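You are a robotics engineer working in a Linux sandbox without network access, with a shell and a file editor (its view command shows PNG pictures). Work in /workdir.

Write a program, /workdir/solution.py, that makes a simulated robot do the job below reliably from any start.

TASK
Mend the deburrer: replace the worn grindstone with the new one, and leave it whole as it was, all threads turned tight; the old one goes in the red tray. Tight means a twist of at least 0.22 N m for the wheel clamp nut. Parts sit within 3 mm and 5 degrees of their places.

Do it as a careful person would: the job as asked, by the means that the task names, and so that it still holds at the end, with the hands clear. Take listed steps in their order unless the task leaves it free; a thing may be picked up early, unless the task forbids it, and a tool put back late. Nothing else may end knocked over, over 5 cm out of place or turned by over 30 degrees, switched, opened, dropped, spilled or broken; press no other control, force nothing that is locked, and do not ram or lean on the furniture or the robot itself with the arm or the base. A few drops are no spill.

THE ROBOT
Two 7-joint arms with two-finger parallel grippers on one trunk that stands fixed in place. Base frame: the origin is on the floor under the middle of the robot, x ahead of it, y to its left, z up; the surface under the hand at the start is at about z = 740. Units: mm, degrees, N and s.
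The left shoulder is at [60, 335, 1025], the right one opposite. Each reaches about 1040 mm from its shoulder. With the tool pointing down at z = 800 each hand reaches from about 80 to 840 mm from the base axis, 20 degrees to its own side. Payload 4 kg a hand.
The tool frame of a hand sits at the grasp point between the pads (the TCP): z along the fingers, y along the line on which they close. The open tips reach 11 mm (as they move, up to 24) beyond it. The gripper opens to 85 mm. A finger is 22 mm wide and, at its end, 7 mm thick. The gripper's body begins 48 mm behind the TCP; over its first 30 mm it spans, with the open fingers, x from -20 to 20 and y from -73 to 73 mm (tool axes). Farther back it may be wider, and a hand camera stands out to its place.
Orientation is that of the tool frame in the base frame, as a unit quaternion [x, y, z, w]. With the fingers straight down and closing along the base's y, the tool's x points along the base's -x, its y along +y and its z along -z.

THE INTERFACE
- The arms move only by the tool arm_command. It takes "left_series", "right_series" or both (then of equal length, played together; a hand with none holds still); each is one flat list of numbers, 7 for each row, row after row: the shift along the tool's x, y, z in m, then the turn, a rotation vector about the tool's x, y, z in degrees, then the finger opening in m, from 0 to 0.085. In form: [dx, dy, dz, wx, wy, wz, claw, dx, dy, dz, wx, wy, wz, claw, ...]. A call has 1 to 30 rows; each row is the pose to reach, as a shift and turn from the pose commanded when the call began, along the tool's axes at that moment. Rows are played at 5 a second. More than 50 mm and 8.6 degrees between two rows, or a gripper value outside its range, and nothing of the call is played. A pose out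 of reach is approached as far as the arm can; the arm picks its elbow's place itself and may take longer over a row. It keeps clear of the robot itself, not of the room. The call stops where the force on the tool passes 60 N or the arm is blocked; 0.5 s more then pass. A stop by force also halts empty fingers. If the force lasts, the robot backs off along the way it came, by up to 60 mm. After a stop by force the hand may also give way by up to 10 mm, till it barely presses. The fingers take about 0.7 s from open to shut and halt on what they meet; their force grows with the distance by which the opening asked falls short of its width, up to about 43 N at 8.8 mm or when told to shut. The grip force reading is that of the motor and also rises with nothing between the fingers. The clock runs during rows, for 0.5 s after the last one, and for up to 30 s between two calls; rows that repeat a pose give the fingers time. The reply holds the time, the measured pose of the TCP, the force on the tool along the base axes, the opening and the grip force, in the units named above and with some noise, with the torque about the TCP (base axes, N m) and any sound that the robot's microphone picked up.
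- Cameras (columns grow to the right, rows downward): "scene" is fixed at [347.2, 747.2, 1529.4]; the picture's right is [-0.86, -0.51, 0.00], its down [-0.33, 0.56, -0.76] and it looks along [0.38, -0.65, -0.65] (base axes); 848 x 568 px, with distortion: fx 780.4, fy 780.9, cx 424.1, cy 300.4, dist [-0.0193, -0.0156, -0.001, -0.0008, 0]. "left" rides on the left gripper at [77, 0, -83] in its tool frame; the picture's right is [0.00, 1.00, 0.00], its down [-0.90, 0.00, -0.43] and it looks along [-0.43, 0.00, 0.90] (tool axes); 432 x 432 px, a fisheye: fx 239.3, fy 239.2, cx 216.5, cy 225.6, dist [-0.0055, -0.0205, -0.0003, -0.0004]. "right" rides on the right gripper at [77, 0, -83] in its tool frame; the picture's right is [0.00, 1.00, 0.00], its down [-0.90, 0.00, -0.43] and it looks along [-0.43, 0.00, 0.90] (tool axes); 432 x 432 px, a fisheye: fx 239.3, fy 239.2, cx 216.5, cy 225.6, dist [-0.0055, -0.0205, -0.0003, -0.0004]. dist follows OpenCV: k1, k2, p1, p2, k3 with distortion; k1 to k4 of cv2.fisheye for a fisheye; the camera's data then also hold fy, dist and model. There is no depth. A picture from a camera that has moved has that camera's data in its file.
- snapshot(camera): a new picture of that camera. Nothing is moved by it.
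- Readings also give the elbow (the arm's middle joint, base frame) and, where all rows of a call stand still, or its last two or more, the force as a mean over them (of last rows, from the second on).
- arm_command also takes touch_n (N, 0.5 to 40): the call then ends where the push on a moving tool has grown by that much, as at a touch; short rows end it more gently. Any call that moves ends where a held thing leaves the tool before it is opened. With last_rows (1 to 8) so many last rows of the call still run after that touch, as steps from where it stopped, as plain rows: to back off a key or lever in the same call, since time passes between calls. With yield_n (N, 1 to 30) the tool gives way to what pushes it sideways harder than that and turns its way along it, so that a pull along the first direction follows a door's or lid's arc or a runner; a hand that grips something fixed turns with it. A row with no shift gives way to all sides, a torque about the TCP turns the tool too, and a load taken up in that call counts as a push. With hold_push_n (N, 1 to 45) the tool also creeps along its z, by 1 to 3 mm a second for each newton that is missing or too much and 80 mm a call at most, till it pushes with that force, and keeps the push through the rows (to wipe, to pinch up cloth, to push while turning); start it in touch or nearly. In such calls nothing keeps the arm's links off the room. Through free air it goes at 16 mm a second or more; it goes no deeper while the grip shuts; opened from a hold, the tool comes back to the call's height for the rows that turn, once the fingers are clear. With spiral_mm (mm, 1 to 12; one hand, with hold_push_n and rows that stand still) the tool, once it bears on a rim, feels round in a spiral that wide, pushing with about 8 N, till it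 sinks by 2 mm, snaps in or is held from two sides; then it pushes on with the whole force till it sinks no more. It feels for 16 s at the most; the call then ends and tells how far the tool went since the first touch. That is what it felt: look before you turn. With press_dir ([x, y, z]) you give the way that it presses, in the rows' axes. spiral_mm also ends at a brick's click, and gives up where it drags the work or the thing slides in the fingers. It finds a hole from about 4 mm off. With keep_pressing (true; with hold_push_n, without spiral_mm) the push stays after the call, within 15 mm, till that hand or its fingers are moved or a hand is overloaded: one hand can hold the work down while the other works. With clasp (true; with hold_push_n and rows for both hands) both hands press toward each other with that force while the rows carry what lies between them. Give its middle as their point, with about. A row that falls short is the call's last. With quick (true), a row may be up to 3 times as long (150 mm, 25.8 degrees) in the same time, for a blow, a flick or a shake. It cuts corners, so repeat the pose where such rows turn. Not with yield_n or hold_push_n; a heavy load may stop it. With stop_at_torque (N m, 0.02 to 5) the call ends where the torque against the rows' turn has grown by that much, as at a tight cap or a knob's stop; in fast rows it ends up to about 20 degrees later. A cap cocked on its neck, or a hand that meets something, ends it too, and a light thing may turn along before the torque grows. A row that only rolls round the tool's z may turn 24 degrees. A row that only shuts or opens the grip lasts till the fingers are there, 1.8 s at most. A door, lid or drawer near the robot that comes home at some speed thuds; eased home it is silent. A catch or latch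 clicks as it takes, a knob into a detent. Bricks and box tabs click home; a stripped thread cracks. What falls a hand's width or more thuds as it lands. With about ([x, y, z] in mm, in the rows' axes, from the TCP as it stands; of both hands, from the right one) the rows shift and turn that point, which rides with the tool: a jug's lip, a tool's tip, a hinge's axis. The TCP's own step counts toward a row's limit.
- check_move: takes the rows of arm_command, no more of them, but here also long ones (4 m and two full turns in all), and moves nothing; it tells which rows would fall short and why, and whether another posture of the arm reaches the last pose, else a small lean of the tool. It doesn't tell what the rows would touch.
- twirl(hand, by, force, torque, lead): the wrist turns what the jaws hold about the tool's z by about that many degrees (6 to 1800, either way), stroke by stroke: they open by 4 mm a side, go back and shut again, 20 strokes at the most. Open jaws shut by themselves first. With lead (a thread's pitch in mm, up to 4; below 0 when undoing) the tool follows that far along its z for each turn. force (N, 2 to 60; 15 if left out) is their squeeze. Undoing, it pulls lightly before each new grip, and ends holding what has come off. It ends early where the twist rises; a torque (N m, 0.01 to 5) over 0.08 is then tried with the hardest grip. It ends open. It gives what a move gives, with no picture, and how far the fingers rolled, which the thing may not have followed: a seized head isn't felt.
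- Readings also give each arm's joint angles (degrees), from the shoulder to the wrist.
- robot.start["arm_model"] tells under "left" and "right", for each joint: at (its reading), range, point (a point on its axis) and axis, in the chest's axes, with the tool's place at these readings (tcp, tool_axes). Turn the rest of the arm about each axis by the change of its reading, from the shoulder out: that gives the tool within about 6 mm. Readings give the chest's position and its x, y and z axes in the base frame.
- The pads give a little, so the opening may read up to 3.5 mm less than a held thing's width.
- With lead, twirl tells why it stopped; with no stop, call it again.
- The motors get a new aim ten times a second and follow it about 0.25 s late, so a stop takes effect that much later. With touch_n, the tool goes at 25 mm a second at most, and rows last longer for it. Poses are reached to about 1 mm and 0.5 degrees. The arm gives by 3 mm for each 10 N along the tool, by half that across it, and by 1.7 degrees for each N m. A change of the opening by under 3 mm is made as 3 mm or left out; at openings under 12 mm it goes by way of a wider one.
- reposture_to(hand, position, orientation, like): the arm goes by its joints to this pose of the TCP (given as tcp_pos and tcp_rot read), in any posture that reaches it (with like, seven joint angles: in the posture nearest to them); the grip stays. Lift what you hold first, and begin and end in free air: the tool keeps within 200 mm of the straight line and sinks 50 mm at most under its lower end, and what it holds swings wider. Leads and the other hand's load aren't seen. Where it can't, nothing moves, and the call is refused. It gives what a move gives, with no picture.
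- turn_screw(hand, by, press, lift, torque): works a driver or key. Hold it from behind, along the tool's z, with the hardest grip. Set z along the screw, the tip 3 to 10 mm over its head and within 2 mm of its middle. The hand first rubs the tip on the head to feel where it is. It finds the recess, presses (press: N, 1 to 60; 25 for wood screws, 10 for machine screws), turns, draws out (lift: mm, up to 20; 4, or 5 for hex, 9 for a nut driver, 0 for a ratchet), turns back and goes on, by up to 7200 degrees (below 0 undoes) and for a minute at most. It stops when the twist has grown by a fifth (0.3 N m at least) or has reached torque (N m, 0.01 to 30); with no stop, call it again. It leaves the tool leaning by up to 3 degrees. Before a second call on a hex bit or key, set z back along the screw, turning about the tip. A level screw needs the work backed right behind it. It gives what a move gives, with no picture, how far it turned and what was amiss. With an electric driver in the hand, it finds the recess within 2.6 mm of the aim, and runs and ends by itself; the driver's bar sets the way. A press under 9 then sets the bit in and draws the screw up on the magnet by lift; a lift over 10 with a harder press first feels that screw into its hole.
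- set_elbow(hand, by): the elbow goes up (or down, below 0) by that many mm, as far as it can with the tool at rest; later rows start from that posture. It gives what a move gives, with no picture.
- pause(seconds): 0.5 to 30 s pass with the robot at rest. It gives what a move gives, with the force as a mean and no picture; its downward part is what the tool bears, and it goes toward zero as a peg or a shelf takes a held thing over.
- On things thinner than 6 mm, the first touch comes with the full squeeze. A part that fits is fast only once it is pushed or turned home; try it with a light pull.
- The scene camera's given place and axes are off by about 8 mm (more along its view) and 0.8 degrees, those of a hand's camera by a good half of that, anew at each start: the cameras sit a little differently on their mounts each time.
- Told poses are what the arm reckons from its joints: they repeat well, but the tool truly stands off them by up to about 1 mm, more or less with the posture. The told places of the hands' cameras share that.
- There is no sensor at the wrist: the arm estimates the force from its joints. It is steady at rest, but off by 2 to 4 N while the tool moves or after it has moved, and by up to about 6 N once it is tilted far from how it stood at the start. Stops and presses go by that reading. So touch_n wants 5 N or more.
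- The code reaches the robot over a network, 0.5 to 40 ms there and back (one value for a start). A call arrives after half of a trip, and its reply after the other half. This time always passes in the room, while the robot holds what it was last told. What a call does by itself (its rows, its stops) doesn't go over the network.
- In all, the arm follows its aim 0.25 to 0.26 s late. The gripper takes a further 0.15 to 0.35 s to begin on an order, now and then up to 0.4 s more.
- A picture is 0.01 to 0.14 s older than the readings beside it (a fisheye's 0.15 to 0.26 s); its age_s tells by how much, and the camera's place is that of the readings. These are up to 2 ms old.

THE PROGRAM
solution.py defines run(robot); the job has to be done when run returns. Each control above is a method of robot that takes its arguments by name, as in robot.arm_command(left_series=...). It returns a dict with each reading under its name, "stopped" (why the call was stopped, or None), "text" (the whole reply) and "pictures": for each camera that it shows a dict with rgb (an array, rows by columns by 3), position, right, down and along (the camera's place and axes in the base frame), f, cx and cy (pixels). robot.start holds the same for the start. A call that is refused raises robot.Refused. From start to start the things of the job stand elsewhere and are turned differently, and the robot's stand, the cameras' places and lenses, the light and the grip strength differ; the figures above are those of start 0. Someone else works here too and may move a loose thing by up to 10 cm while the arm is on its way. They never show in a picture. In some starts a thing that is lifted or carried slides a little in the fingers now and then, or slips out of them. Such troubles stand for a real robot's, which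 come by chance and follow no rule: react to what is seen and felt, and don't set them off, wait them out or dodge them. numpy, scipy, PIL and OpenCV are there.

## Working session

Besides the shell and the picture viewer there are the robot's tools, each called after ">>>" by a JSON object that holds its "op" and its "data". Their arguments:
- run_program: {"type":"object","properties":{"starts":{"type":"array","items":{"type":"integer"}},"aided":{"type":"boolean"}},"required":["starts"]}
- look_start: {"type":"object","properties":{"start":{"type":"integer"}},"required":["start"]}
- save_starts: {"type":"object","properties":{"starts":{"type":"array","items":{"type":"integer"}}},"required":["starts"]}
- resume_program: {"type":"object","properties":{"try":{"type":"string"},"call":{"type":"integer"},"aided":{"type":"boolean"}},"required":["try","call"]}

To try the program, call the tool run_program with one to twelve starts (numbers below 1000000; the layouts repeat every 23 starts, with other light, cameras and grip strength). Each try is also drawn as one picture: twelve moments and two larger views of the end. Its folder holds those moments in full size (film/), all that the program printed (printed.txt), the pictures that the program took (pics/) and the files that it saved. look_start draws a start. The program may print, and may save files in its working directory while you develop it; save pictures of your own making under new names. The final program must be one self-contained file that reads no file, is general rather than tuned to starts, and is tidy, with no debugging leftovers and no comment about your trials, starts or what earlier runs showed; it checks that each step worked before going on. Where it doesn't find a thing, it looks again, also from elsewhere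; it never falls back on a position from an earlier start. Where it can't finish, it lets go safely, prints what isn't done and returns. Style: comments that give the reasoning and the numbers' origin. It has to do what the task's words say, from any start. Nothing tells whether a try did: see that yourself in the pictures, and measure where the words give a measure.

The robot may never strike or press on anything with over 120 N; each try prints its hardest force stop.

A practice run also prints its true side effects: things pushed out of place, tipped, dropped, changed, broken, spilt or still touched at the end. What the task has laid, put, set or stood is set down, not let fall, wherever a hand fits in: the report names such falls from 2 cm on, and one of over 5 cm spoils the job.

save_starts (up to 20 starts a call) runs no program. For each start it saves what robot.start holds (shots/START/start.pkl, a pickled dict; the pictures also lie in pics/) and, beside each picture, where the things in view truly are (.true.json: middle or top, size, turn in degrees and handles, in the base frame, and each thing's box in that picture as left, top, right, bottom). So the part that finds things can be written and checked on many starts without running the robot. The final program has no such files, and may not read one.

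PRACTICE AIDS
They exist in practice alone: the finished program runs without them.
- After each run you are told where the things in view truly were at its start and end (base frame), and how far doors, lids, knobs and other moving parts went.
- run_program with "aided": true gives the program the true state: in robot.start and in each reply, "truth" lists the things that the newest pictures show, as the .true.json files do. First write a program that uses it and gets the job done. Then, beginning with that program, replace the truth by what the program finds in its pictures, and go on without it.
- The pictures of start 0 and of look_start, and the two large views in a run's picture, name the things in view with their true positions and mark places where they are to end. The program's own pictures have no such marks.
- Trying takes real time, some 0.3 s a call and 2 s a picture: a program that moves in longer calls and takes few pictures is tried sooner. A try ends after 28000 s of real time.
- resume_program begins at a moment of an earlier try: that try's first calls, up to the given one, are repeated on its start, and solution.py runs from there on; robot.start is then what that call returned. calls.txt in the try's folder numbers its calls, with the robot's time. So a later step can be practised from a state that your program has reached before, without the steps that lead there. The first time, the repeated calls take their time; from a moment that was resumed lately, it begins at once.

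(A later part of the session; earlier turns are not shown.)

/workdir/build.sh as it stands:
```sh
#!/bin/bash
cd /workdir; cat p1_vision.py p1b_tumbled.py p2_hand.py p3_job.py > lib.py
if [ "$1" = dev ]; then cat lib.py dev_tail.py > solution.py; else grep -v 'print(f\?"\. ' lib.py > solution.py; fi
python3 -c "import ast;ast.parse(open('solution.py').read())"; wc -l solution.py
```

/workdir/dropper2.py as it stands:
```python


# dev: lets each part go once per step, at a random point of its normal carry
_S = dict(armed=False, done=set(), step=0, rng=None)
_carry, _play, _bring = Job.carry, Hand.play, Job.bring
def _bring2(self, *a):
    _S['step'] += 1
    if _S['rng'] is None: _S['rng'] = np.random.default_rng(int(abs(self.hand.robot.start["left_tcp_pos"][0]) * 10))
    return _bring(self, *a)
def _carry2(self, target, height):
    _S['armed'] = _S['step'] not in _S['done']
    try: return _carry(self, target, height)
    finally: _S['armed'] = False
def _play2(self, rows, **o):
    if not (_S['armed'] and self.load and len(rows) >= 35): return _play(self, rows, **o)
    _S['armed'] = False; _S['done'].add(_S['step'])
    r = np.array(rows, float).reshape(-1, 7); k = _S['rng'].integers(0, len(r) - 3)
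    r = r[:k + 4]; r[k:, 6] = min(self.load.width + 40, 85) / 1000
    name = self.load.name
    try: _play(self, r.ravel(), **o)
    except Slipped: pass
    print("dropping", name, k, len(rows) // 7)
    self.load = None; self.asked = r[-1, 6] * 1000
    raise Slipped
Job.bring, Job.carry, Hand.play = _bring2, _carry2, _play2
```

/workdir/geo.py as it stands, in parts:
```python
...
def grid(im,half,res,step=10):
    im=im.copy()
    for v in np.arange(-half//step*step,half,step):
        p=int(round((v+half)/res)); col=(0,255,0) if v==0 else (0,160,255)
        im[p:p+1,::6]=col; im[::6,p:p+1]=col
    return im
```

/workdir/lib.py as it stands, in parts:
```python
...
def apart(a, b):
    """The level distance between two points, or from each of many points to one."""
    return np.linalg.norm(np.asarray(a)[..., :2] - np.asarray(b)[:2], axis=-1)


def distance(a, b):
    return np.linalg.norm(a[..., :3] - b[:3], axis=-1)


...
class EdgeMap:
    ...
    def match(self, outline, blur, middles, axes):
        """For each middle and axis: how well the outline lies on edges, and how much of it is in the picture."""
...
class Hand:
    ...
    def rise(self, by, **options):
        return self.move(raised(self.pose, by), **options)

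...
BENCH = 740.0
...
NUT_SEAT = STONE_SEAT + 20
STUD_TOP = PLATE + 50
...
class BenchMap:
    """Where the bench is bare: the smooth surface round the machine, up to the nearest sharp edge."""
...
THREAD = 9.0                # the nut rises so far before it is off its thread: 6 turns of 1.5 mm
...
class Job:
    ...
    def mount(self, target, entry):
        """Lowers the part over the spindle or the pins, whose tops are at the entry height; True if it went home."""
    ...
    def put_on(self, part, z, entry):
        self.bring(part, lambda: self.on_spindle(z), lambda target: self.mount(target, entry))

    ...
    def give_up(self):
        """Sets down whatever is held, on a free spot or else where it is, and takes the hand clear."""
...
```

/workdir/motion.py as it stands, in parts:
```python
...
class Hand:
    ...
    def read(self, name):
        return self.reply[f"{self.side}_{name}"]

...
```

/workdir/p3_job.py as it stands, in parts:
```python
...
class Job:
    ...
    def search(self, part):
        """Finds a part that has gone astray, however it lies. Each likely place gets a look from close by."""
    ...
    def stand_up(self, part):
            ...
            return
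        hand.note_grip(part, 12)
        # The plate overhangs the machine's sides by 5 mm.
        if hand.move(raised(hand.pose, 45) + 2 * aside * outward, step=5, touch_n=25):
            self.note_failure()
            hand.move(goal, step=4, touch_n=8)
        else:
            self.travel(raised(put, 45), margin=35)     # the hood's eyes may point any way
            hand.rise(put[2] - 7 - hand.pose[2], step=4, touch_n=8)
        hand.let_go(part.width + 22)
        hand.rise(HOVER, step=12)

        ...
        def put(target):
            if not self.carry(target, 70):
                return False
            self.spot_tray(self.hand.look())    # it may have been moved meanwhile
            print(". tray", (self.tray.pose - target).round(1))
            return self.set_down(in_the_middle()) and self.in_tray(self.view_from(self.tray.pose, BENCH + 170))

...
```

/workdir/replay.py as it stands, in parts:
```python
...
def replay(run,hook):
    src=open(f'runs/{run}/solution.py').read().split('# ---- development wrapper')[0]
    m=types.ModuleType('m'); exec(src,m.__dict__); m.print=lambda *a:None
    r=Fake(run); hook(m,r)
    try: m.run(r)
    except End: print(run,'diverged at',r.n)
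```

View /workdir/runs/043_start300/film.png

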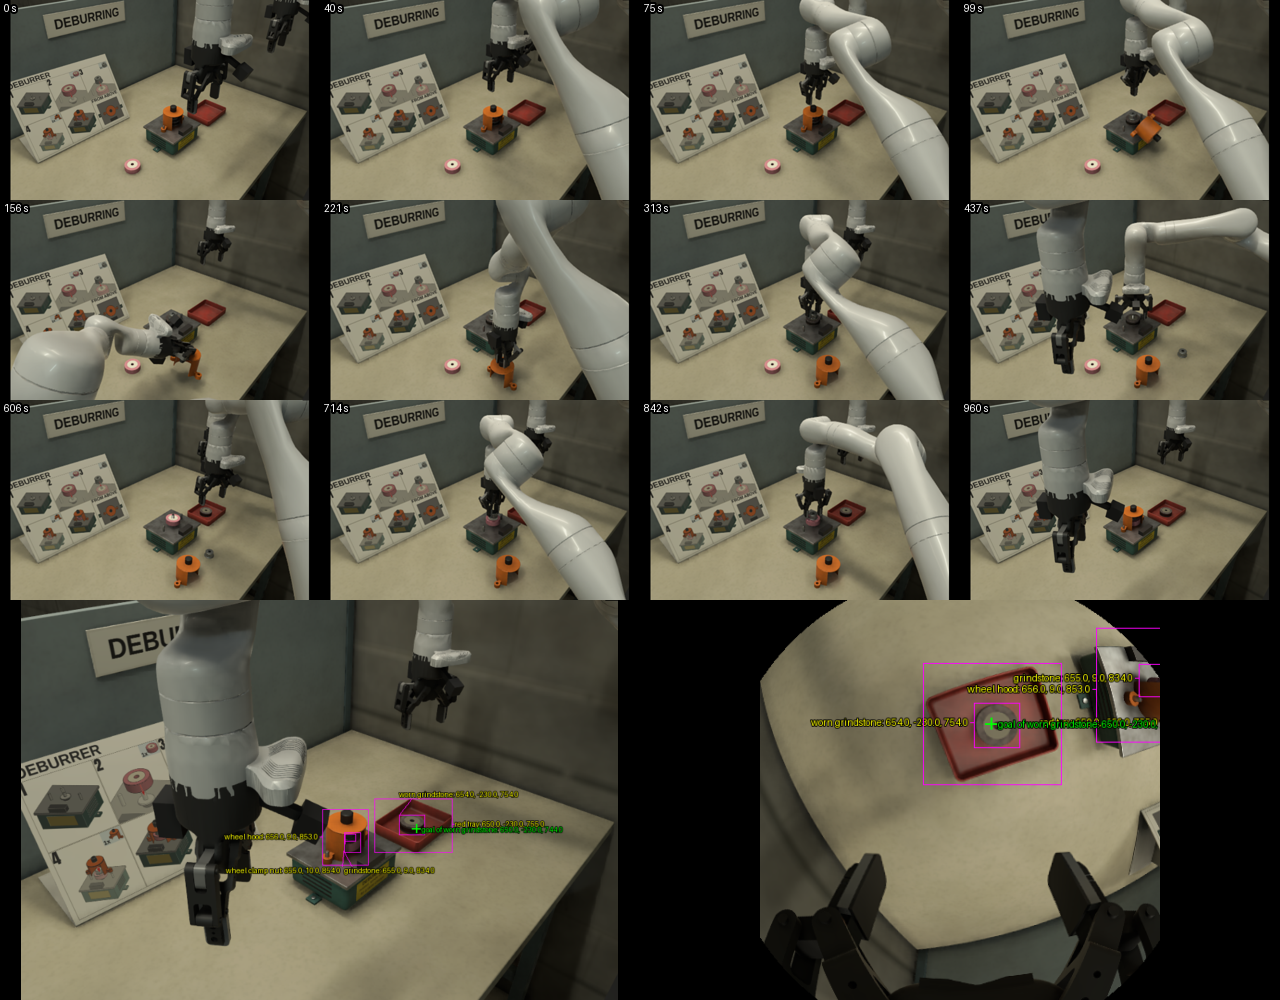

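```bash
cd /workdir && grep -n '>>' runs/043_start300/log.txt | awk -F: '$1>370 && $1<402' | cut -c1-150; for r in 042_start299 042_start300; do echo $r; grep -n '>>' runs/$r/log.txt | tail -8 | cut -c1-160; grep -v '>>' runs/$r/log.txt | tail -4 | cut -c1-260; tail -3 runs/$r/calls.txt | cut -c1-100; done; cat pusher.py; cat replay.py
```

```text
373:>> . again nut [0.4 0.1 0.  0.  0.  0. ]
376:>> . in hand nut 0.94 [-0.  -0.2  0.   0.   0.   0. ]
379:>> . in hand nut 0.96 [-0.  0.  0.  0.  0.  0.]
381:>> The nut slipped; looking for it.
388:>> . far nut 0.55 [490. -10. 752.] 3
396:>> . near nut 0.48 [489.  -9. 749.] 2
399:>> . again nut [0.5 0.2 0.  0.  0.  0. ]
042_start299
296:>> . again nut [1.  0.5 0.  0.  0.  0. ]
300:>> . again nut [-0.  0.  0.  0.  0.  0.]
303:>> . in hand nut 0.91 [-0.1  0.1  0.   0.   0.   0. ]
306:>> . in hand nut 0.96 [ 0. -0.  0.  0.  0.  0.]
308:>> The nut slipped; looking for it.
315:>> . far nut 0.30 [519. -15. 759.] 74
322:>> . near nut 0.31 [518. -14. 757.] 102
323:>> Stopped: Stuck('no hand can take the nut as it lies'). Not done: put the nut on and tighten it, put the hood back, check the tray and take the hands clea
310 533.2 arm_c l [519.2, -14.7, 839.4] [-0.0, -0.1, 167.5] F[-1.1, 0.9, -0.3] w85.1 e[251, 68, 1292] j7=-3.3   | grindstone[655, 10, 834]y17t0 wheel hood[488, 130, 783]y-90t0 wheel clamp [518, -14, 757]y5t101 worn grindst[651, -230, 754]y-75t0 red tray[650, -
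312 snap left | grindstone[655, 10, 834]y17t0 wheel hood[488, 130, 783]y-90t0 wheel clamp [518, -14, 757]y5t101 worn grindst[651, -230, 754]y-75t0 red tray[650, -230, 755]y-90t0
313 546.6 arm_c l [519.2, -14.7, 839.6] [-0.0, -0.1, 167.5] F[-1.0, 0.8, -0.3] w85.1 e[251, 68, 1293] j7=-3.3   | grindstone[655, 10, 834]y17t0 wheel hood[488, 130, 783]y-90t0 wheel clamp [518, -14, 757]y5t101 worn grindst[651, -230, 754]y-75t0 red tray[650, -
314 548.5 arm_c l [519.2, -14.7, 999.7] [-0.0, -0.1, 167.5] F[0.9, 0.3, -0.9] w85.1 e[229, 105, 1338] j7=-8.8   | grindstone[655, 10, 834]y17t0 wheel hood[488, 130, 783]y-90t0 wheel clamp [518, -14, 757]y5t101 worn grindst[651, -230, 754]y-75t0 red tray[650, -
312 534.2 s snapshot
313 546.6 s arm_command
314 548.5 s arm_command
042_start300
259:>> . far nut 0.27 [501.  76. 757.] 31
266:>> . near nut 0.26 [494.  78. 751.] 9
278:>> . far nut 0.33 [630. 214. 790.] 18
286:>> . near nut 0.16 [636. 222. 786.] 10
287:>> . far nut 0.27 [637. 210. 775.] 167
288:>> . far nut 0.25 [ 571. -183.  757.] 9
296:>> . near nut 0.24 [ 571. -188.  756.] 101
297:>> Stopped: Stuck('no hand can take the nut as it lies'). Not done: take the nut off, put the worn stone in the tray, fit the new stone, put the nut on and 
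312 690.0 arm_c r [570.3, -182.6, 836.7] [0.0, 0.1, 171.6] F[0.3, -0.5, 1.2] w85.2 e[316, -196, 1331] j7=-10.0   | grindstone[652, 229, 750]y-43t0 wheel hood[486, 130, 783]y-90t0 wheel clamp [570, -188, 756]y-57t100 worn grindst[656, 10, 834]y-89t0 red tray[65
314 snap right | grindstone[652, 229, 750]y-43t0 wheel hood[486, 130, 783]y-90t0 wheel clamp [570, -188, 756]y-57t100 worn grindst[656, 10, 834]y-89t0 red tray[651, -232, 755]y-90t0
315 700.8 arm_c r [570.5, -182.3, 836.9] [0.1, -0.0, 171.7] F[0.2, -0.5, 1.2] w85.2 e[316, -197, 1331] j7=-10.0   | grindstone[652, 229, 750]y-43t0 wheel hood[486, 130, 783]y-90t0 wheel clamp [570, -188, 756]y-57t100 worn grindst[656, 10, 834]y-89t0 red tray[6
316 702.7 arm_c r [570.1, -182.0, 1000.3] [0.1, -0.0, 171.6] F[0.9, 0.6, 0.2] w85.2 e[265, -222, 1376] j7=-14.6   | grindstone[652, 229, 750]y-43t0 wheel hood[486, 130, 783]y-90t0 wheel clamp [570, -188, 756]y-57t100 worn grindst[656, 10, 834]y-89t0 red tray[6
314 691.1 s snapshot
315 700.8 s arm_command
316 702.7 s arm_command


# dev: pushes the parked nut against the machine's front, then has it put back on
def run(robot):
    job = Job(robot)
    job.survey(); job.lay_aside(job.hood)
    m = job.machine.pose
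    spot = pose_at(m[:2] + [-125, 25 * np.sign(m[1] - job.hood.pose[1])], BENCH, m[5])
    job.bring(job.nut, lambda: spot, job.set_down)
    hand, n = job.hand, job.nut.pose
    hand.asked = 14
    hand.move(pose_at(n[:2] + [-38, 0], 830, 0), rest=5)
    hand.move(pose_at(n[:2] + [-38, 0], 767, 0), step=8)
    hand.move(pose_at([m[0] - 103, n[1]], 767, 0), step=3, touch_n=8)
    hand.move(pose_at([m[0] - 125, n[1]], 767, 0), step=5)
    hand.rise(130)
    print("pushed")
    try:
        job.put_on(job.nut, NUT_SEAT + THREAD, STUD_TOP)
        print("nut is back on")
    except Stuck as e:
        print(e); job.give_up()
import pickle,numpy as np,types,sys
NAMES={'hood':'wheel hood','nut':'wheel clamp nut','worn stone':'worn grindstone','new stone':'grindstone','tray':'red tray'}
class End(Exception): pass
class Fake:
    class Refused(Exception): pass
    def __init__(s,run):
        s.start,s.log=pickle.load(open(f'runs/{run}/log.pkl','rb')); s.n=0; s.truth={}
        s.txt={int(l.split()[0]):l for l in open(f'runs/{run}/log.txt') if l.split() and l.split()[0].isdigit()}
    def __getattr__(s,name):
        def g(**kw):
            if s.n>=len(s.log) or s.log[s.n][1]!=name: raise End
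            rep=dict(s.log[s.n][3]); s.n+=1; rep['text']=s.txt.get(s.n,'')
            s.truth.update({t['name']:t for t in rep.get('truth',[]) if 'centre' in t})
            return rep
        return g
def replay(run,hook):
    src=open(f'runs/{run}/solution.py').read().split('# ---- development wrapper')[0]
    m=types.ModuleType('m'); exec(src,m.__dict__); m.print=lambda *a:None
    r=Fake(run); hook(m,r)
    try: m.run(r)
    except End: print(run,'diverged at',r.n)
```

```bash
cd /workdir && cat > mkresume.py <<'EOF'
# builds a dev solution.py that goes on from the state at which an earlier logged run gave up
import pickle, base64, zlib, sys, numpy as np
from replay import *
states={}
for run in sys.argv[1:]:
    keep={}
    def hook(m,r):
        def g(self): keep['job']=self; raise End
        m.Job.give_up=g
    replay(run,hook)
    j=keep['job']
    st=dict(poses={k:np.array(getattr(j,k).pose,float).tolist() for k in ('machine','tray','hood','nut','worn','new')},
            dist=j.bench.distance.round().astype(int).tolist(), corner=j.bench.grid[0,0].tolist(),
            hands=[(h.mount.tolist(),h.tint.tolist()) for h in j.hands], hand=j.hands.index(j.hand))
    states[run]=st
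blob=base64.b64encode(zlib.compress(pickle.dumps(states,2))).decode()
tail=f'''

import pickle as _pk, base64 as _b, zlib as _z
_STATES = _pk.loads(_z.decompress(_b.b64decode("{blob}")))
def run(robot):
    robot.start = dict(robot.start)
    pics = dict(robot.start.get("pictures") or {{}})
    for side in ("left", "right"):
        pics[side] = robot.snapshot(camera=side)["pictures"][side]
    robot.start.update(robot.pause(seconds=0.5)); robot.start["pictures"] = pics
    robot.start.setdefault("chest position", [0, 0, 1025])
    job = Job(robot)
    st = min(_STATES.values(), key=lambda s: apart(job.hands[s["hand"]].pose, np.array(s["poses"]["nut"])))
    for k, p in st["poses"].items(): getattr(job, k).pose = np.array(p)
    b = job.bench = BenchMap.__new__(BenchMap); b.distance = np.array(st["dist"], np.float32)
    o = np.arange(261) * 4.0
    b.grid = np.stack(np.meshgrid(st["corner"][0] + o, st["corner"][1] + o, [BENCH], indexing="ij"), -1)[:, :, 0]
    for h, (m, t) in zip(job.hands, st["hands"]): h.mount, h.tint = np.array(m), np.array(t)
    job.hand = job.hands[st["hand"]]
    try:
        job.put_on(job.nut, NUT_SEAT + THREAD, STUD_TOP)
        print("nut is back on")
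    except Stuck as e:
        print(e); job.give_up()
'''
open('solution.py','w').write(open('lib.py').read()+tail+open('dev_tail.py').read())
EOF
time python3 mkresume.py 042_start299 042_start300; ls -la solution.py
```

```text
042_start299 diverged at 312
042_start300 diverged at 314
-rw-r--r-- 1 agent agent 149044 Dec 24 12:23 solution.py
real	2m36.021s
user	3m9.093s
sys	0m8.573s
```

>>> {"op": "resume_program", "data": {"try": "042_start299", "call": 312, "aided": true}}

```text
start 299: the program ran to its end; ended at 738 s after 101 calls; force stops 0; side effects: none; picture: runs/044_start299/film.png
truly, at the start (base frame, mm): grindstone middle [669.0, 295.0, 750.0], turned 14.0 degrees; wheel hood middle [655.0, 10.0, 853.0], turned -90.0 degrees; wheel clamp nut middle [655.0, 10.0, 854.0], turned -90.0 degrees; worn grindstone middle [655.0, 10.0, 834.0], turned -90.0 degrees; red tray top [650.0, -230.0, 744.0], turned -90.0 degrees
truly, at the end (base frame, mm): grindstone middle [655.0, 10.0, 834.0], turned 17.0 degrees; wheel hood middle [488.0, 130.0, 783.0], turned -90.0 degrees; wheel clamp nut middle [655.0, 10.0, 863.0], turned -120.0 degrees; worn grindstone middle [651.0, -230.0, 754.0], turned -75.0 degrees; red tray top [650.0, -230.0, 744.0], turned -90.0 degrees; red tray middle [650.0, -230.0, 755.0], turned -90.0 degrees; deburrer leaflet middle [955.0, 321.0, 873.0], turned -93.0 degrees
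101 nut is back on
```

>>> {"op": "resume_program", "data": {"try": "042_start300", "call": 314, "aided": true}}

```text
start 300: the program ran to its end; ended at 934 s after 117 calls; force stops 0; side effects: none; picture: runs/045_start300/film.png
truly, at the start (base frame, mm): grindstone middle [652.0, 229.0, 750.0], turned -43.0 degrees; wheel hood middle [655.0, 10.0, 853.0], turned -90.0 degrees; wheel clamp nut middle [655.0, 10.0, 854.0], turned -90.0 degrees; worn grindstone middle [655.0, 10.0, 834.0], turned -90.0 degrees; red tray top [650.0, -230.0, 744.0], turned -90.0 degrees
truly, at the end (base frame, mm): grindstone middle [652.0, 229.0, 750.0], turned -43.0 degrees; wheel hood middle [486.0, 130.0, 783.0], turned -90.0 degrees; wheel clamp nut middle [655.0, 10.0, 863.0], turned 74.0 degrees; worn grindstone middle [656.0, 10.0, 834.0], turned -89.0 degrees; red tray top [651.0, -232.0, 744.0], turned -90.0 degrees; red tray middle [651.0, -232.0, 755.0], turned -90.0 degrees; deburrer leaflet middle [1000.0, 231.0, 873.0], turned -93.0 degrees
15 The nut slipped; looking for it.
117 nut is back on
```

```bash
cd /workdir && for r in 044_start299 045_start300; do echo $r; grep '>>' runs/$r/log.txt | grep -v 'machine\|miss\|in hand' | cut -c1-150; done; sed -n 5,22p runs/045_start300/log.txt | sed 's/grindstone\[[^w]*wheel hood[^ ]* [^ ]* [^ ]* //' | cut -c1-270
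```

```text
044_start299
>> . stand up nut left [518. -14. 771.  -0.   0. -15.] [455. -30. 772.  -0.   0. -15.]
>> . still there 0.28
>> . got [-0.2 -0.1 -0.  -0.1  0.2  0.2] 19.8
>> . far nut 0.33 [ 628. -217.  787.] 18
>> . near nut 0.15 [ 632. -223.  793.] 118
>> . far nut 0.30 [459. -28. 754.] 168
>> . near nut 0.29 [459. -26. 756.] 99
>> . stand up nut left [463. -10. 766. -38.  10.  75.] [464. -76. 770.  -8. -29. -15.]
>> . still there 0.37
>> . got [-0.   0.2  0.7  0.1  0.2 -0.2] 28.8
>> . far nut 0.58 [469. -78. 752.] 0
>> . near nut 0.47 [469. -78. 751.] 4
>> . again nut [0.7 0.1 0.  0.  0.  0. ]
>> . again nut [ 0.2 -0.1  0.   0.   0.   0. ]
>> . mount nut 0.1
>> . on spindle nut 0.75 0.77 853.8 True
>> nut is back on
045_start300
>> . stand up nut right [ 571. -188.  770.   -0.    0.    0.] [470. -79. 772.  -0.   0.   0.]
>> . still there 0.35
>> . got [-0.4  0.   0.7 -0.1 -0.1  0.2] 37.2
>> The nut slipped; looking for it.
>> . far nut 0.67 [475. -32. 754.] 176
>> . near nut 0.37 [474. -32. 751.] 177
>> . stand up nut left [468. -39. 768.  29. -27.  52.] [467. -67. 768. -58. -16. 105.]
>> . still there 0.29
>> . got [ 1.   0.5 -0.3 -0.   0.1  0. ] 35.3
>> . far nut 0.33 [471. -90. 761.] 101
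>> . near nut 0.29 [472. -90. 759.] 105
>> . stand up nut left [ 474. -101.  770.   15.    3.  101.] [448. -36. 768. -52. -30. 120.]
>> . still there 0.51
>> . got [-0.1  0.1  0.   0.1 -0.   0.2] 28.8
>> . far nut 0.59 [453. -44. 750.] 4
>> . near nut 0.49 [453. -44. 751.] 1
>> . again nut [-0.   0.2  0.   0.   0.   0. ]
>> . again nut [0.3 0.1 0.  0.  0.  0. ]
>> . mount nut -0.1
>> . on spindle nut 0.83 0.77 853.4 True
>> nut is back on
>> . stand up nut right [ 571. -188.  770.   -0.    0.    0.] [470. -79. 772.  -0.   0.   0.]
7 707.7 arm_c r [569.2, -188.0, 825.2] [-0.5, 0.2, -0.3] F[-0.8, -0.2, 0.0] w85.2 e[355, -315, 1324] j7=149.9   | wheel clamp [570, -188, 756]y-57t100 worn grindst[656, 10, 834]y-89t0 red tray[651, -232, 755]y-90t0
9 snap right | wheel clamp [570, -188, 756]y-57t100 worn grindst[656, 10, 834]y-89t0 red tray[651, -232, 755]y-90t0
>> . still there 0.35
10 710.8 arm_c r [570.8, -188.2, 824.3] [0.3, 0.1, 0.2] F[0.0, 1.3, 1.1] w54.5 e[356, -319, 1323] j7=150.9   | wheel clamp [570, -188, 756]y-57t100 worn grindst[656, 10, 834]y-89t0 red tray[651, -232, 755]y-90t0
11 713.7 arm_c r [570.0, -187.7, 770.6] [-0.1, -0.1, 0.2] F[1.5, 0.0, 1.0] w54.5 e[378, -307, 1299] j7=149.6 {'touch_n': 10}  | wheel clamp [570, -188, 756]y-57t100 worn grindst[656, 10, 834]y-89t0 red tray[651, -232, 755]y-90t0
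12 715.4 arm_c r [570.1, -187.8, 770.8] [-0.1, -0.1, 0.2] F[1.5, -0.1, 1.0] w37.2 e[378, -307, 1299] j7=149.6   | wheel clamp [569, -187, 756]y-55t100 worn grindst[656, 10, 834]y-89t0 red tray[651, -232, 755]y-90t0
>> . got [-0.4  0.   0.7 -0.1 -0.1  0.2] 37.2
13 717.9 arm_c r [570.6, -187.9, 815.7] [-0.1, -0.1, 0.2] F[-0.3, 0.5, -0.5] w37.2 e[359, -314, 1321] j7=150.5 {'touch_n': 25}  | wheel clamp [570, -186, 801]y-55t100 worn grindst[656, 10, 834]y-89t0 red tray[651, -232, 755]y-90t0
14 721.0 arm_c r [470.6, -78.6, 817.4] [0.2, 0.2, 0.1] F[0.4, 0.7, -1.4] w37.2 e[319, -247, 1345] j7=134.3   | wheel clamp [470, -77, 803]y-55t100 worn grindst[656, 10, 834]y-89t0 red tray[651, -232, 755]y-90t0
15 724.2 arm_c r [470.8, -78.6, 764.5] [0.1, 0.2, -0.3] F[-0.4, 0.2, 3.1] w25.9 e[345, -231, 1318] j7=131.9 {'touch_n': 8} ['stopped in row 15 (right hand): the held thing left the tool; the commanded pose is now the measured one'] | wheel clamp [470, -78, 756]y-30t100 
>> The nut slipped; looking for it.
16 726.5 arm_c r [471.4, -78.4, 970.0] [-0.0, 0.2, 6.9] F[-0.2, 0.3, 2.0] w85.2 e[260, -281, 1392] j7=144.6   | wheel clamp [474, -32, 750]y-80t180 worn grindst[656, 10, 834]y-89t0 red tray[651, -232, 755]y-90t0
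18 snap right | wheel clamp [474, -32, 750]y-80t180 worn grindst[656, 10, 834]y-89t0 red tray[651, -232, 755]y-90t0
19 731.0 arm_c r [471.5, -78.7, 970.2] [-0.0, 0.0, -83.0] F[0.2, 0.0, 0.8] w85.2 e[233, -245, 1399] j7=63.5   | wheel clamp [474, -32, 750]y-80t180 worn grindst[656, 10, 834]y-89t0 red tray[651, -232, 755]y-90t0
21 snap right | wheel clamp [474, -32, 750]y-80t180 worn grindst[656, 10, 834]y-89t0 red tray[651, -232, 755]y-90t0
22 735.8 arm_c r [470.9, -78.1, 970.2] [0.2, -0.2, -172.7] F[0.4, -0.7, 1.2] w85.2 e[208, -206, 1399] j7=-17.1   | wheel clamp [474, -32, 750]y-80t180 worn grindst[656, 10, 834]y-89t0 red tray[651, -232, 755]y-90t0
24 snap right | wheel clamp [474, -32, 750]y-80t180 worn grindst[656, 10, 834]y-89t0 red tray[651, -232, 755]y-90t0
```

```bash
cd /workdir && python3 - <<'EOF'
def sub(path, old, new):
    s = open(path).read()
    assert s.count(old) == 1, (path, old, s.count(old))
    open(path, 'w').write(s.replace(old, new))
sub('p3_job.py', '''            hand.rise(put[2] - 7 - hand.pose[2], step=4, touch_n=8)
''', '''            with suppress(Slipped):     # as it meets the bench, the part may turn in the fingers
                hand.rise(put[2] - 7 - hand.pose[2], step=4, touch_n=8)
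''')
EOF
./build.sh dev; cp lib.py lib_v10.py; cat lib.py dropper2.py dev_tail.py > solution.py
```

```text
1672 solution.py
```

>>> {"op": "run_program", "data": {"starts": [336,337,338,339,340,341], "aided": true}}

```text
start 336: the program ran to its end; ended at 241 s after 106 calls; force stops 0; side effects: edge hood is still touched; picture: runs/046_start336/film.png
truly, at the start (base frame, mm): grindstone middle [586.0, 195.0, 750.0], turned -173.0 degrees; wheel hood middle [555.0, 10.0, 853.0], turned -90.0 degrees; wheel clamp nut middle [555.0, 10.0, 854.0], turned -90.0 degrees; worn grindstone middle [555.0, 10.0, 834.0], turned -90.0 degrees; red tray top [550.0, -230.0, 744.0], turned -90.0 degrees; red tray middle [550.0, -230.0, 755.0], turned -90.0 degrees
truly, at the end (base frame, mm): grindstone middle [586.0, 195.0, 750.0], turned -173.0 degrees; wheel hood middle [152.0, 208.0, 783.0], turned -125.0 degrees; wheel clamp nut middle [555.0, 10.0, 854.0], turned -90.0 degrees; worn grindstone middle [555.0, 10.0, 834.0], turned -90.0 degrees; red tray top [550.0, -230.0, 744.0], turned -90.0 degrees; deburrer leaflet middle [790.0, 329.0, 873.0], turned -87.0 degrees
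64 dropping hood 6 18
64 The hood slipped; looking for it.
104 Stopped: Stuck('the hood is nowhere to be seen'). Not done: take the hood off, take the nut off, put the worn stone in the tray, fit the new stone, put the nut on and tighten it, put the hood back, check the tray and take the hands clear.

start 337: the program ran to its end; ended at 1243 s after 673 calls; force stops 0; side effects: none; picture: runs/046_start337/film.png
truly, at the start (base frame, mm): grindstone middle [678.0, 237.0, 750.0], turned 82.0 degrees; wheel hood middle [655.0, 60.0, 853.0], turned -90.0 degrees; wheel clamp nut middle [655.0, 60.0, 854.0], turned -90.0 degrees; worn grindstone middle [655.0, 60.0, 834.0], turned -90.0 degrees; red tray top [650.0, -180.0, 744.0], turned -90.0 degrees; red tray middle [650.0, -180.0, 755.0], turned -90.0 degrees
truly, at the end (base frame, mm): grindstone middle [655.0, 60.0, 834.0], turned 43.0 degrees; wheel hood middle [598.0, 401.0, 781.0], turned -111.0 degrees; wheel clamp nut middle [655.0, 60.0, 854.0], turned 117.0 degrees; worn grindstone middle [650.0, -182.0, 754.0], turned 147.0 degrees; red tray top [650.0, -182.0, 744.0], turned -90.0 degrees; red tray middle [650.0, -182.0, 755.0], turned -90.0 degrees; deburrer leaflet middle [896.0, 397.0, 873.0], turned -101.0 degrees
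64 dropping hood 4 18
64 The hood slipped; looking for it.
202 dropping nut 6 18
202 The nut slipped; looking for it.
339 dropping worn stone 8 21
339 The worn stone slipped; looking for it.
405 dropping new stone 11 16
405 The new stone slipped; looking for it.
467 dropping nut 13 18
467 The nut slipped; looking for it.
650 dropping hood 11 18
650 The hood slipped; looking for it.
671 Stopped: Stuck('no hand can take the hood as it lies'). Not done: put the hood back, check the tray and take the hands clear.

start 338: the program ran to its end; ended at 1516 s after 787 calls; force stops 0; side effects: none; picture: runs/046_start338/film.png
truly, at the start (base frame, mm): grindstone middle [674.0, 83.0, 750.0], turned 21.0 degrees; wheel hood middle [555.0, -40.0, 853.0], turned -90.0 degrees; wheel clamp nut middle [555.0, -40.0, 854.0], turned -90.0 degrees; worn grindstone middle [555.0, -40.0, 834.0], turned -90.0 degrees; red tray top [550.0, -280.0, 744.0], turned -90.0 degrees; red tray middle [550.0, -280.0, 755.0], turned -90.0 degrees; deburrer leaflet middle [846.0, 282.0, 873.0], turned -85.0 degrees
truly, at the end (base frame, mm): grindstone middle [555.0, -41.0, 834.0], turned 60.0 degrees; wheel hood middle [556.0, -40.0, 853.0], turned -90.0 degrees; wheel clamp nut middle [555.0, -40.0, 854.0], turned 173.0 degrees; worn grindstone middle [550.0, -288.0, 754.0], turned 165.0 degrees; red tray top [550.0, -289.0, 744.0], turned -91.0 degrees; red tray middle [550.0, -289.0, 755.0], turned -91.0 degrees
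64 dropping hood 7 18
64 The hood slipped; looking for it.
380 dropping nut 13 18
380 The nut slipped; looking for it.
437 dropping worn stone 4 22
437 The worn stone slipped; looking for it.
501 dropping new stone 0 16
501 The new stone slipped; looking for it.
561 dropping nut 2 18
561 The nut slipped; looking for it.
706 dropping hood 7 18
706 The hood slipped; looking for it.
787 The deburrer has its new stone and is whole again; the worn stone lies in the tray.

start 339: the program ran to its end; ended at 759 s after 357 calls; force stops 0; side effects: edge nut on the floor; picture: runs/046_start339/film.png
truly, at the start (base frame, mm): grindstone middle [669.0, 114.0, 750.0], turned -2.0 degrees; wheel hood middle [605.0, -40.0, 853.0], turned -90.0 degrees; wheel clamp nut middle [605.0, -40.0, 854.0], turned -90.0 degrees; worn grindstone middle [605.0, -40.0, 834.0], turned -90.0 degrees; red tray top [600.0, -280.0, 744.0], turned -90.0 degrees; red tray middle [600.0, -280.0, 755.0], turned -90.0 degrees
truly, at the end (base frame, mm): grindstone middle [669.0, 114.0, 750.0], turned -2.0 degrees; wheel hood middle [438.0, 80.0, 783.0], turned -90.0 degrees; worn grindstone middle [605.0, -40.0, 834.0], turned -90.0 degrees; red tray top [600.0, -280.0, 744.0], turned -90.0 degrees; red tray middle [600.0, -280.0, 755.0], turned -90.0 degrees
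64 dropping hood 6 18
64 The hood slipped; looking for it.
214 dropping nut 1 18
214 The nut slipped; looking for it.
355 Stopped: Stuck('the nut is nowhere to be seen'). Not done: take the nut off, put the worn stone in the tray, fit the new stone, put the nut on and tighten it, put the hood back, check the tray and take the hands clear.

start 340: the program ran to its end; ended at 1303 s after 694 calls; force stops 0; side effects: none; picture: runs/046_start340/film.png
truly, at the start (base frame, mm): grindstone middle [486.0, 218.0, 750.0], turned -90.0 degrees; wheel hood middle [555.0, 10.0, 853.0], turned -90.0 degrees; wheel clamp nut middle [555.0, 10.0, 854.0], turned -90.0 degrees; worn grindstone middle [555.0, 10.0, 834.0], turned -90.0 degrees; red tray top [550.0, -230.0, 744.0], turned -90.0 degrees; red tray middle [550.0, -230.0, 755.0], turned -90.0 degrees
truly, at the end (base frame, mm): wheel hood middle [555.0, 9.0, 853.0], turned -90.0 degrees; worn grindstone middle [551.0, -241.0, 754.0], turned 31.0 degrees; red tray top [550.0, -241.0, 744.0], turned -91.0 degrees; red tray middle [550.0, -241.0, 755.0], turned -91.0 degrees; deburrer leaflet middle [792.0, 246.0, 873.0], turned -83.0 degrees
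64 dropping hood 9 17
64 The hood slipped; looking for it.
216 dropping nut 13 18
216 The nut slipped; looking for it.
272 dropping worn stone 5 22
272 The worn stone slipped; looking for it.
335 dropping new stone 8 19
335 The new stone slipped; looking for it.
395 dropping nut 13 18
395 The nut slipped; looking for it.
463 The nut slipped; looking for it.
645 dropping hood 6 17
645 The hood slipped; looking for it.
694 The deburrer has its new stone and is whole again; the worn stone lies in the tray.

start 341: the program ran to its end; ended at 237 s after 106 calls; force stops 0; side effects: edge hood on the floor; picture: runs/046_start341/film.png
truly, at the start (base frame, mm): grindstone middle [700.0, 130.0, 750.0], turned 163.0 degrees; wheel hood middle [605.0, -40.0, 853.0], turned -90.0 degrees; worn grindstone middle [605.0, -40.0, 834.0], turned -90.0 degrees; red tray top [600.0, -280.0, 744.0], turned -90.0 degrees; red tray middle [600.0, -280.0, 755.0], turned -90.0 degrees
truly, at the end (base frame, mm): grindstone middle [700.0, 130.0, 750.0], turned 163.0 degrees; wheel clamp nut middle [605.0, -40.0, 854.0], turned -90.0 degrees; worn grindstone middle [605.0, -40.0, 834.0], turned -90.0 degrees; red tray top [600.0, -280.0, 744.0], turned -90.0 degrees
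64 dropping hood 5 18
64 The hood slipped; looking for it.
104 Stopped: Stuck('the hood is nowhere to be seen'). Not done: take the hood off, take the nut off, put the worn stone in the tray, fit the new stone, put the nut on and tighten it, put the hood back, check the tray and take the hands clear.
```

View /workdir/runs/046_start336/film.png

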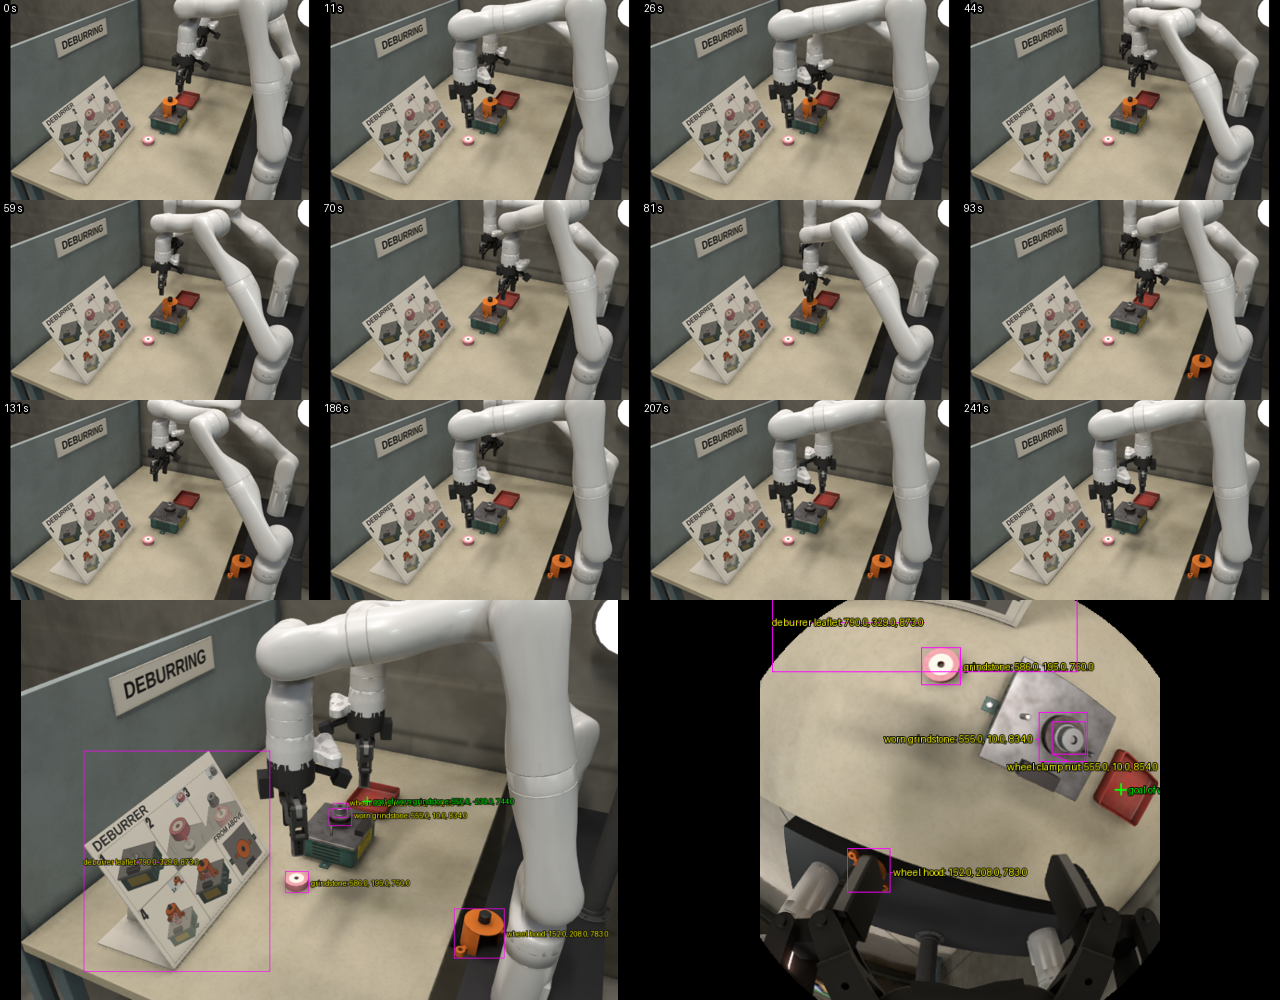

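```bash
cd /workdir && cat > dr.py <<'EOF'
import sys,re
# prints hand pose and the dropped thing's truth round each drop
names={'hood':'wheel hood','nut':'wheel clamp ','worn stone':'worn grindst','new stone':'| grindstone'}
for run in sys.argv[1:]:
    L=open(f'runs/{run}/log.txt').read().split('\n')
    print(run)
    for i,l in enumerate(L):
        m=re.match(r'>> dropping (\D+) (\d+) (\d+)',l)
        if m:
            print('  ',l)
            ls=[x for x in L[max(0,i-8):i] if x[:1].isdigit() and 'snap' not in x][-2:]+[x for x in L[i:i+12] if x[:1].isdigit() and 'snap' not in x][:3]
            for x in ls:
                t=re.search(re.escape(names[m.group(1)])+r'(\[.*?\]y\S+)',x)
                print('     ',' '.join(x.split()[:10]), t and t.group(1))
EOF
python3 dr.py 046_start336 046_start339 046_start341; python3 dr.py 046_start337 | tail -7; grep '>>' runs/046_start337/log.txt | tail -6 | cut -c1-150
```

```text
046_start336
   >> dropping hood 6 18
      61 86.0 arm_c l [555.8, 10.2, 966.2] [-0.0, 0.0, -0.1] [555, 10, 918]y-90t0
      64 90.0 arm_c l [447.0, 87.6, 921.5] [0.1, 0.0, 0.0] [152, 208, 783]y-125t0
      65 91.7 arm_c l [447.0, 87.3, 970.5] [0.2, -0.1, -7.6] [152, 208, 783]y-125t0
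      68 96.3 arm_c l [447.3, 87.7, 970.5] [-0.2, 0.3, 82.1] [152, 208, 783]y-125t0
      71 101.1 arm_c l [447.4, 87.5, 969.5] [0.1, 0.1, 172.3] [152, 208, 783]y-125t0
046_start339
   >> dropping hood 6 18
      61 86.2 arm_c l [605.2, -39.8, 966.9] [-0.5, -0.0, 0.6] [605, -40, 917]y-90t0
      64 90.6 arm_c l [495.9, 38.1, 922.7] [-0.3, -0.2, 0.2] [470, 54, 773]y-96t75
      65 92.3 arm_c l [496.7, 38.3, 969.8] [0.0, 0.1, -9.1] [470, 54, 773]y-96t75
      68 96.9 arm_c l [496.3, 38.2, 969.9] [-0.1, 0.2, 80.6] [470, 54, 773]y-96t75
      71 101.7 arm_c l [495.9, 38.0, 969.8] [0.2, -0.4, 170.9] [470, 54, 773]y-96t75
   >> dropping nut 1 18
      211 400.1 arm_c r [605.6, -41.0, 903.3] [0.5, 0.0, 3.0] [604, -40, 884]y169t0
      214 402.8 arm_c r [551.1, -66.5, 887.4] [0.5, -0.2, 2.5] [375, -33, 773]y-141t58
      215 404.6 arm_c r [552.0, -65.7, 969.8] [-0.1, 0.3, 3.4] [741, -141, 23]y-140t83
      218 409.1 arm_c r [551.6, -66.9, 970.6] [-0.1, -0.1, -86.3] [559, -76, 17]y-57t101
      221 413.9 arm_c r [551.1, -66.4, 970.1] [0.1, 0.0, -176.6] [587, 62, 17]y140t101
046_start341
   >> dropping hood 5 18
      61 84.0 arm_c l [605.4, -40.1, 966.1] [0.1, 0.1, 0.1] [606, -40, 918]y-90t0
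      64 88.2 arm_c l [505.9, 30.9, 934.5] [-0.0, 0.0, 0.2] [670, 266, 50]y57t109
      65 90.0 arm_c l [505.9, 31.0, 969.9] [0.2, -0.2, -9.6] [707, 155, 40]y-17t91
      68 94.7 arm_c l [506.6, 31.0, 970.1] [0.0, 0.2, 80.9] [748, 136, 39]y-15t90
      71 99.2 arm_c l [505.6, 31.1, 970.1] [-0.2, -0.1, 170.5] [748, 136, 39]y-15t90
      474 848.3 arm_c l [654.0, 60.3, 969.7] [0.1, 0.1, 90.2] [632, 54, 854]y132t0
   >> dropping hood 11 18
      647 1192.5 arm_c l [486.6, 179.7, 870.2] [0.3, -0.2, -0.1] [488, 180, 821]y-90t0
      650 1197.5 arm_c l [640.2, 70.2, 970.3] [0.3, -0.0, -0.2] [568, 448, 795]y-125t76
      651 1198.9 arm_c l [654.4, 60.7, 970.8] [-0.2, -0.3, 0.3] [598, 401, 781]y-111t141
      654 1201.2 arm_c l [639.5, 69.7, 970.5] [0.2, -0.1, 0.3] [598, 401, 781]y-111t141
      657 1205.9 arm_c l [639.6, 70.6, 970.0] [0.1, 0.1, 90.6] [598, 401, 781]y-111t141
>> The hood slipped; looking for it.
>> . machine 1.00 [-0.07 -0.34  0.    0.    0.   -0.02]
>> . on spindle hood 0.13 -0.24 809.3 False
>> . far hood 0.33 [588. 404. 769.] 149
>> . near hood 0.41 [597. 399. 781.] 143
>> Stopped: Stuck('no hand can take the hood as it lies'). Not done: put the hood back, check the tray and take the hands clear.
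```

```bash
cd /workdir; cat slips.py; ls runs | cut -d_ -f1 | uniq -c | tr '\n' ' '
```

```text
import pickle,glob,numpy as np
tot=0
for d in sorted(glob.glob('runs/0[0123]*')):
    try: st,log=pickle.load(open(d+'/log.pkl','rb'))
    except Exception: continue
    tot+=len(log)>300
    for i,(n,name,kw,rep) in enumerate(log):
        if name=='arm_command' and 'left the tool' in (rep.get('stopped') or ''):
            s='left' if 'left_series' in kw else 'right'; r=np.array(kw[s+'_series']).reshape(-1,7)
            prev=next(l[3] for l in log[i-1::-1] if s+'_tcp_pos' in l[3]); p0,p1=np.array(prev[s+'_tcp_pos']),np.array(rep[s+'_tcp_pos'])
            T={}
            for l in log[:i]: T.update({t['name']:t for t in l[3].get('truth',[]) if 'centre' in t})
            T2=dict(T)
            for l in log[i:i+8]: T2.update({t['name']:t for t in l[3].get('truth',[]) if 'centre' in t})
            w=prev[s+'_width']
            k=min((k for k in T if 'tray' not in k and 'leaf' not in k and ('stone' in k)==(w>45) and ('hood' in k)==(w<26)),key=lambda k:np.linalg.norm(T[k]['centre']-p0),default=None)
            if k: print(d[5:],n,k[-10:],'lift' if np.hypot(*r[-1,:2])<0.01 else 'carry',p1.round(),'->',T2[k]['centre'],T2[k]['tilt'])
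print(tot)
      1 002       1 003       1 004       1 005       6 006       6 007       1 008       1 009       2 010       1 011       2 012      12 013       1 014       1 015       1 016       1 017      12 018       2 019       6 020      12 021      10 022       6 023       8 024       4 025       8 031      12 032       3 033       8 034       6 035      12 036      12 037       4 038       4 039       4 040       4 041      12 042       2 043       1 044       1 045       6 046 
```

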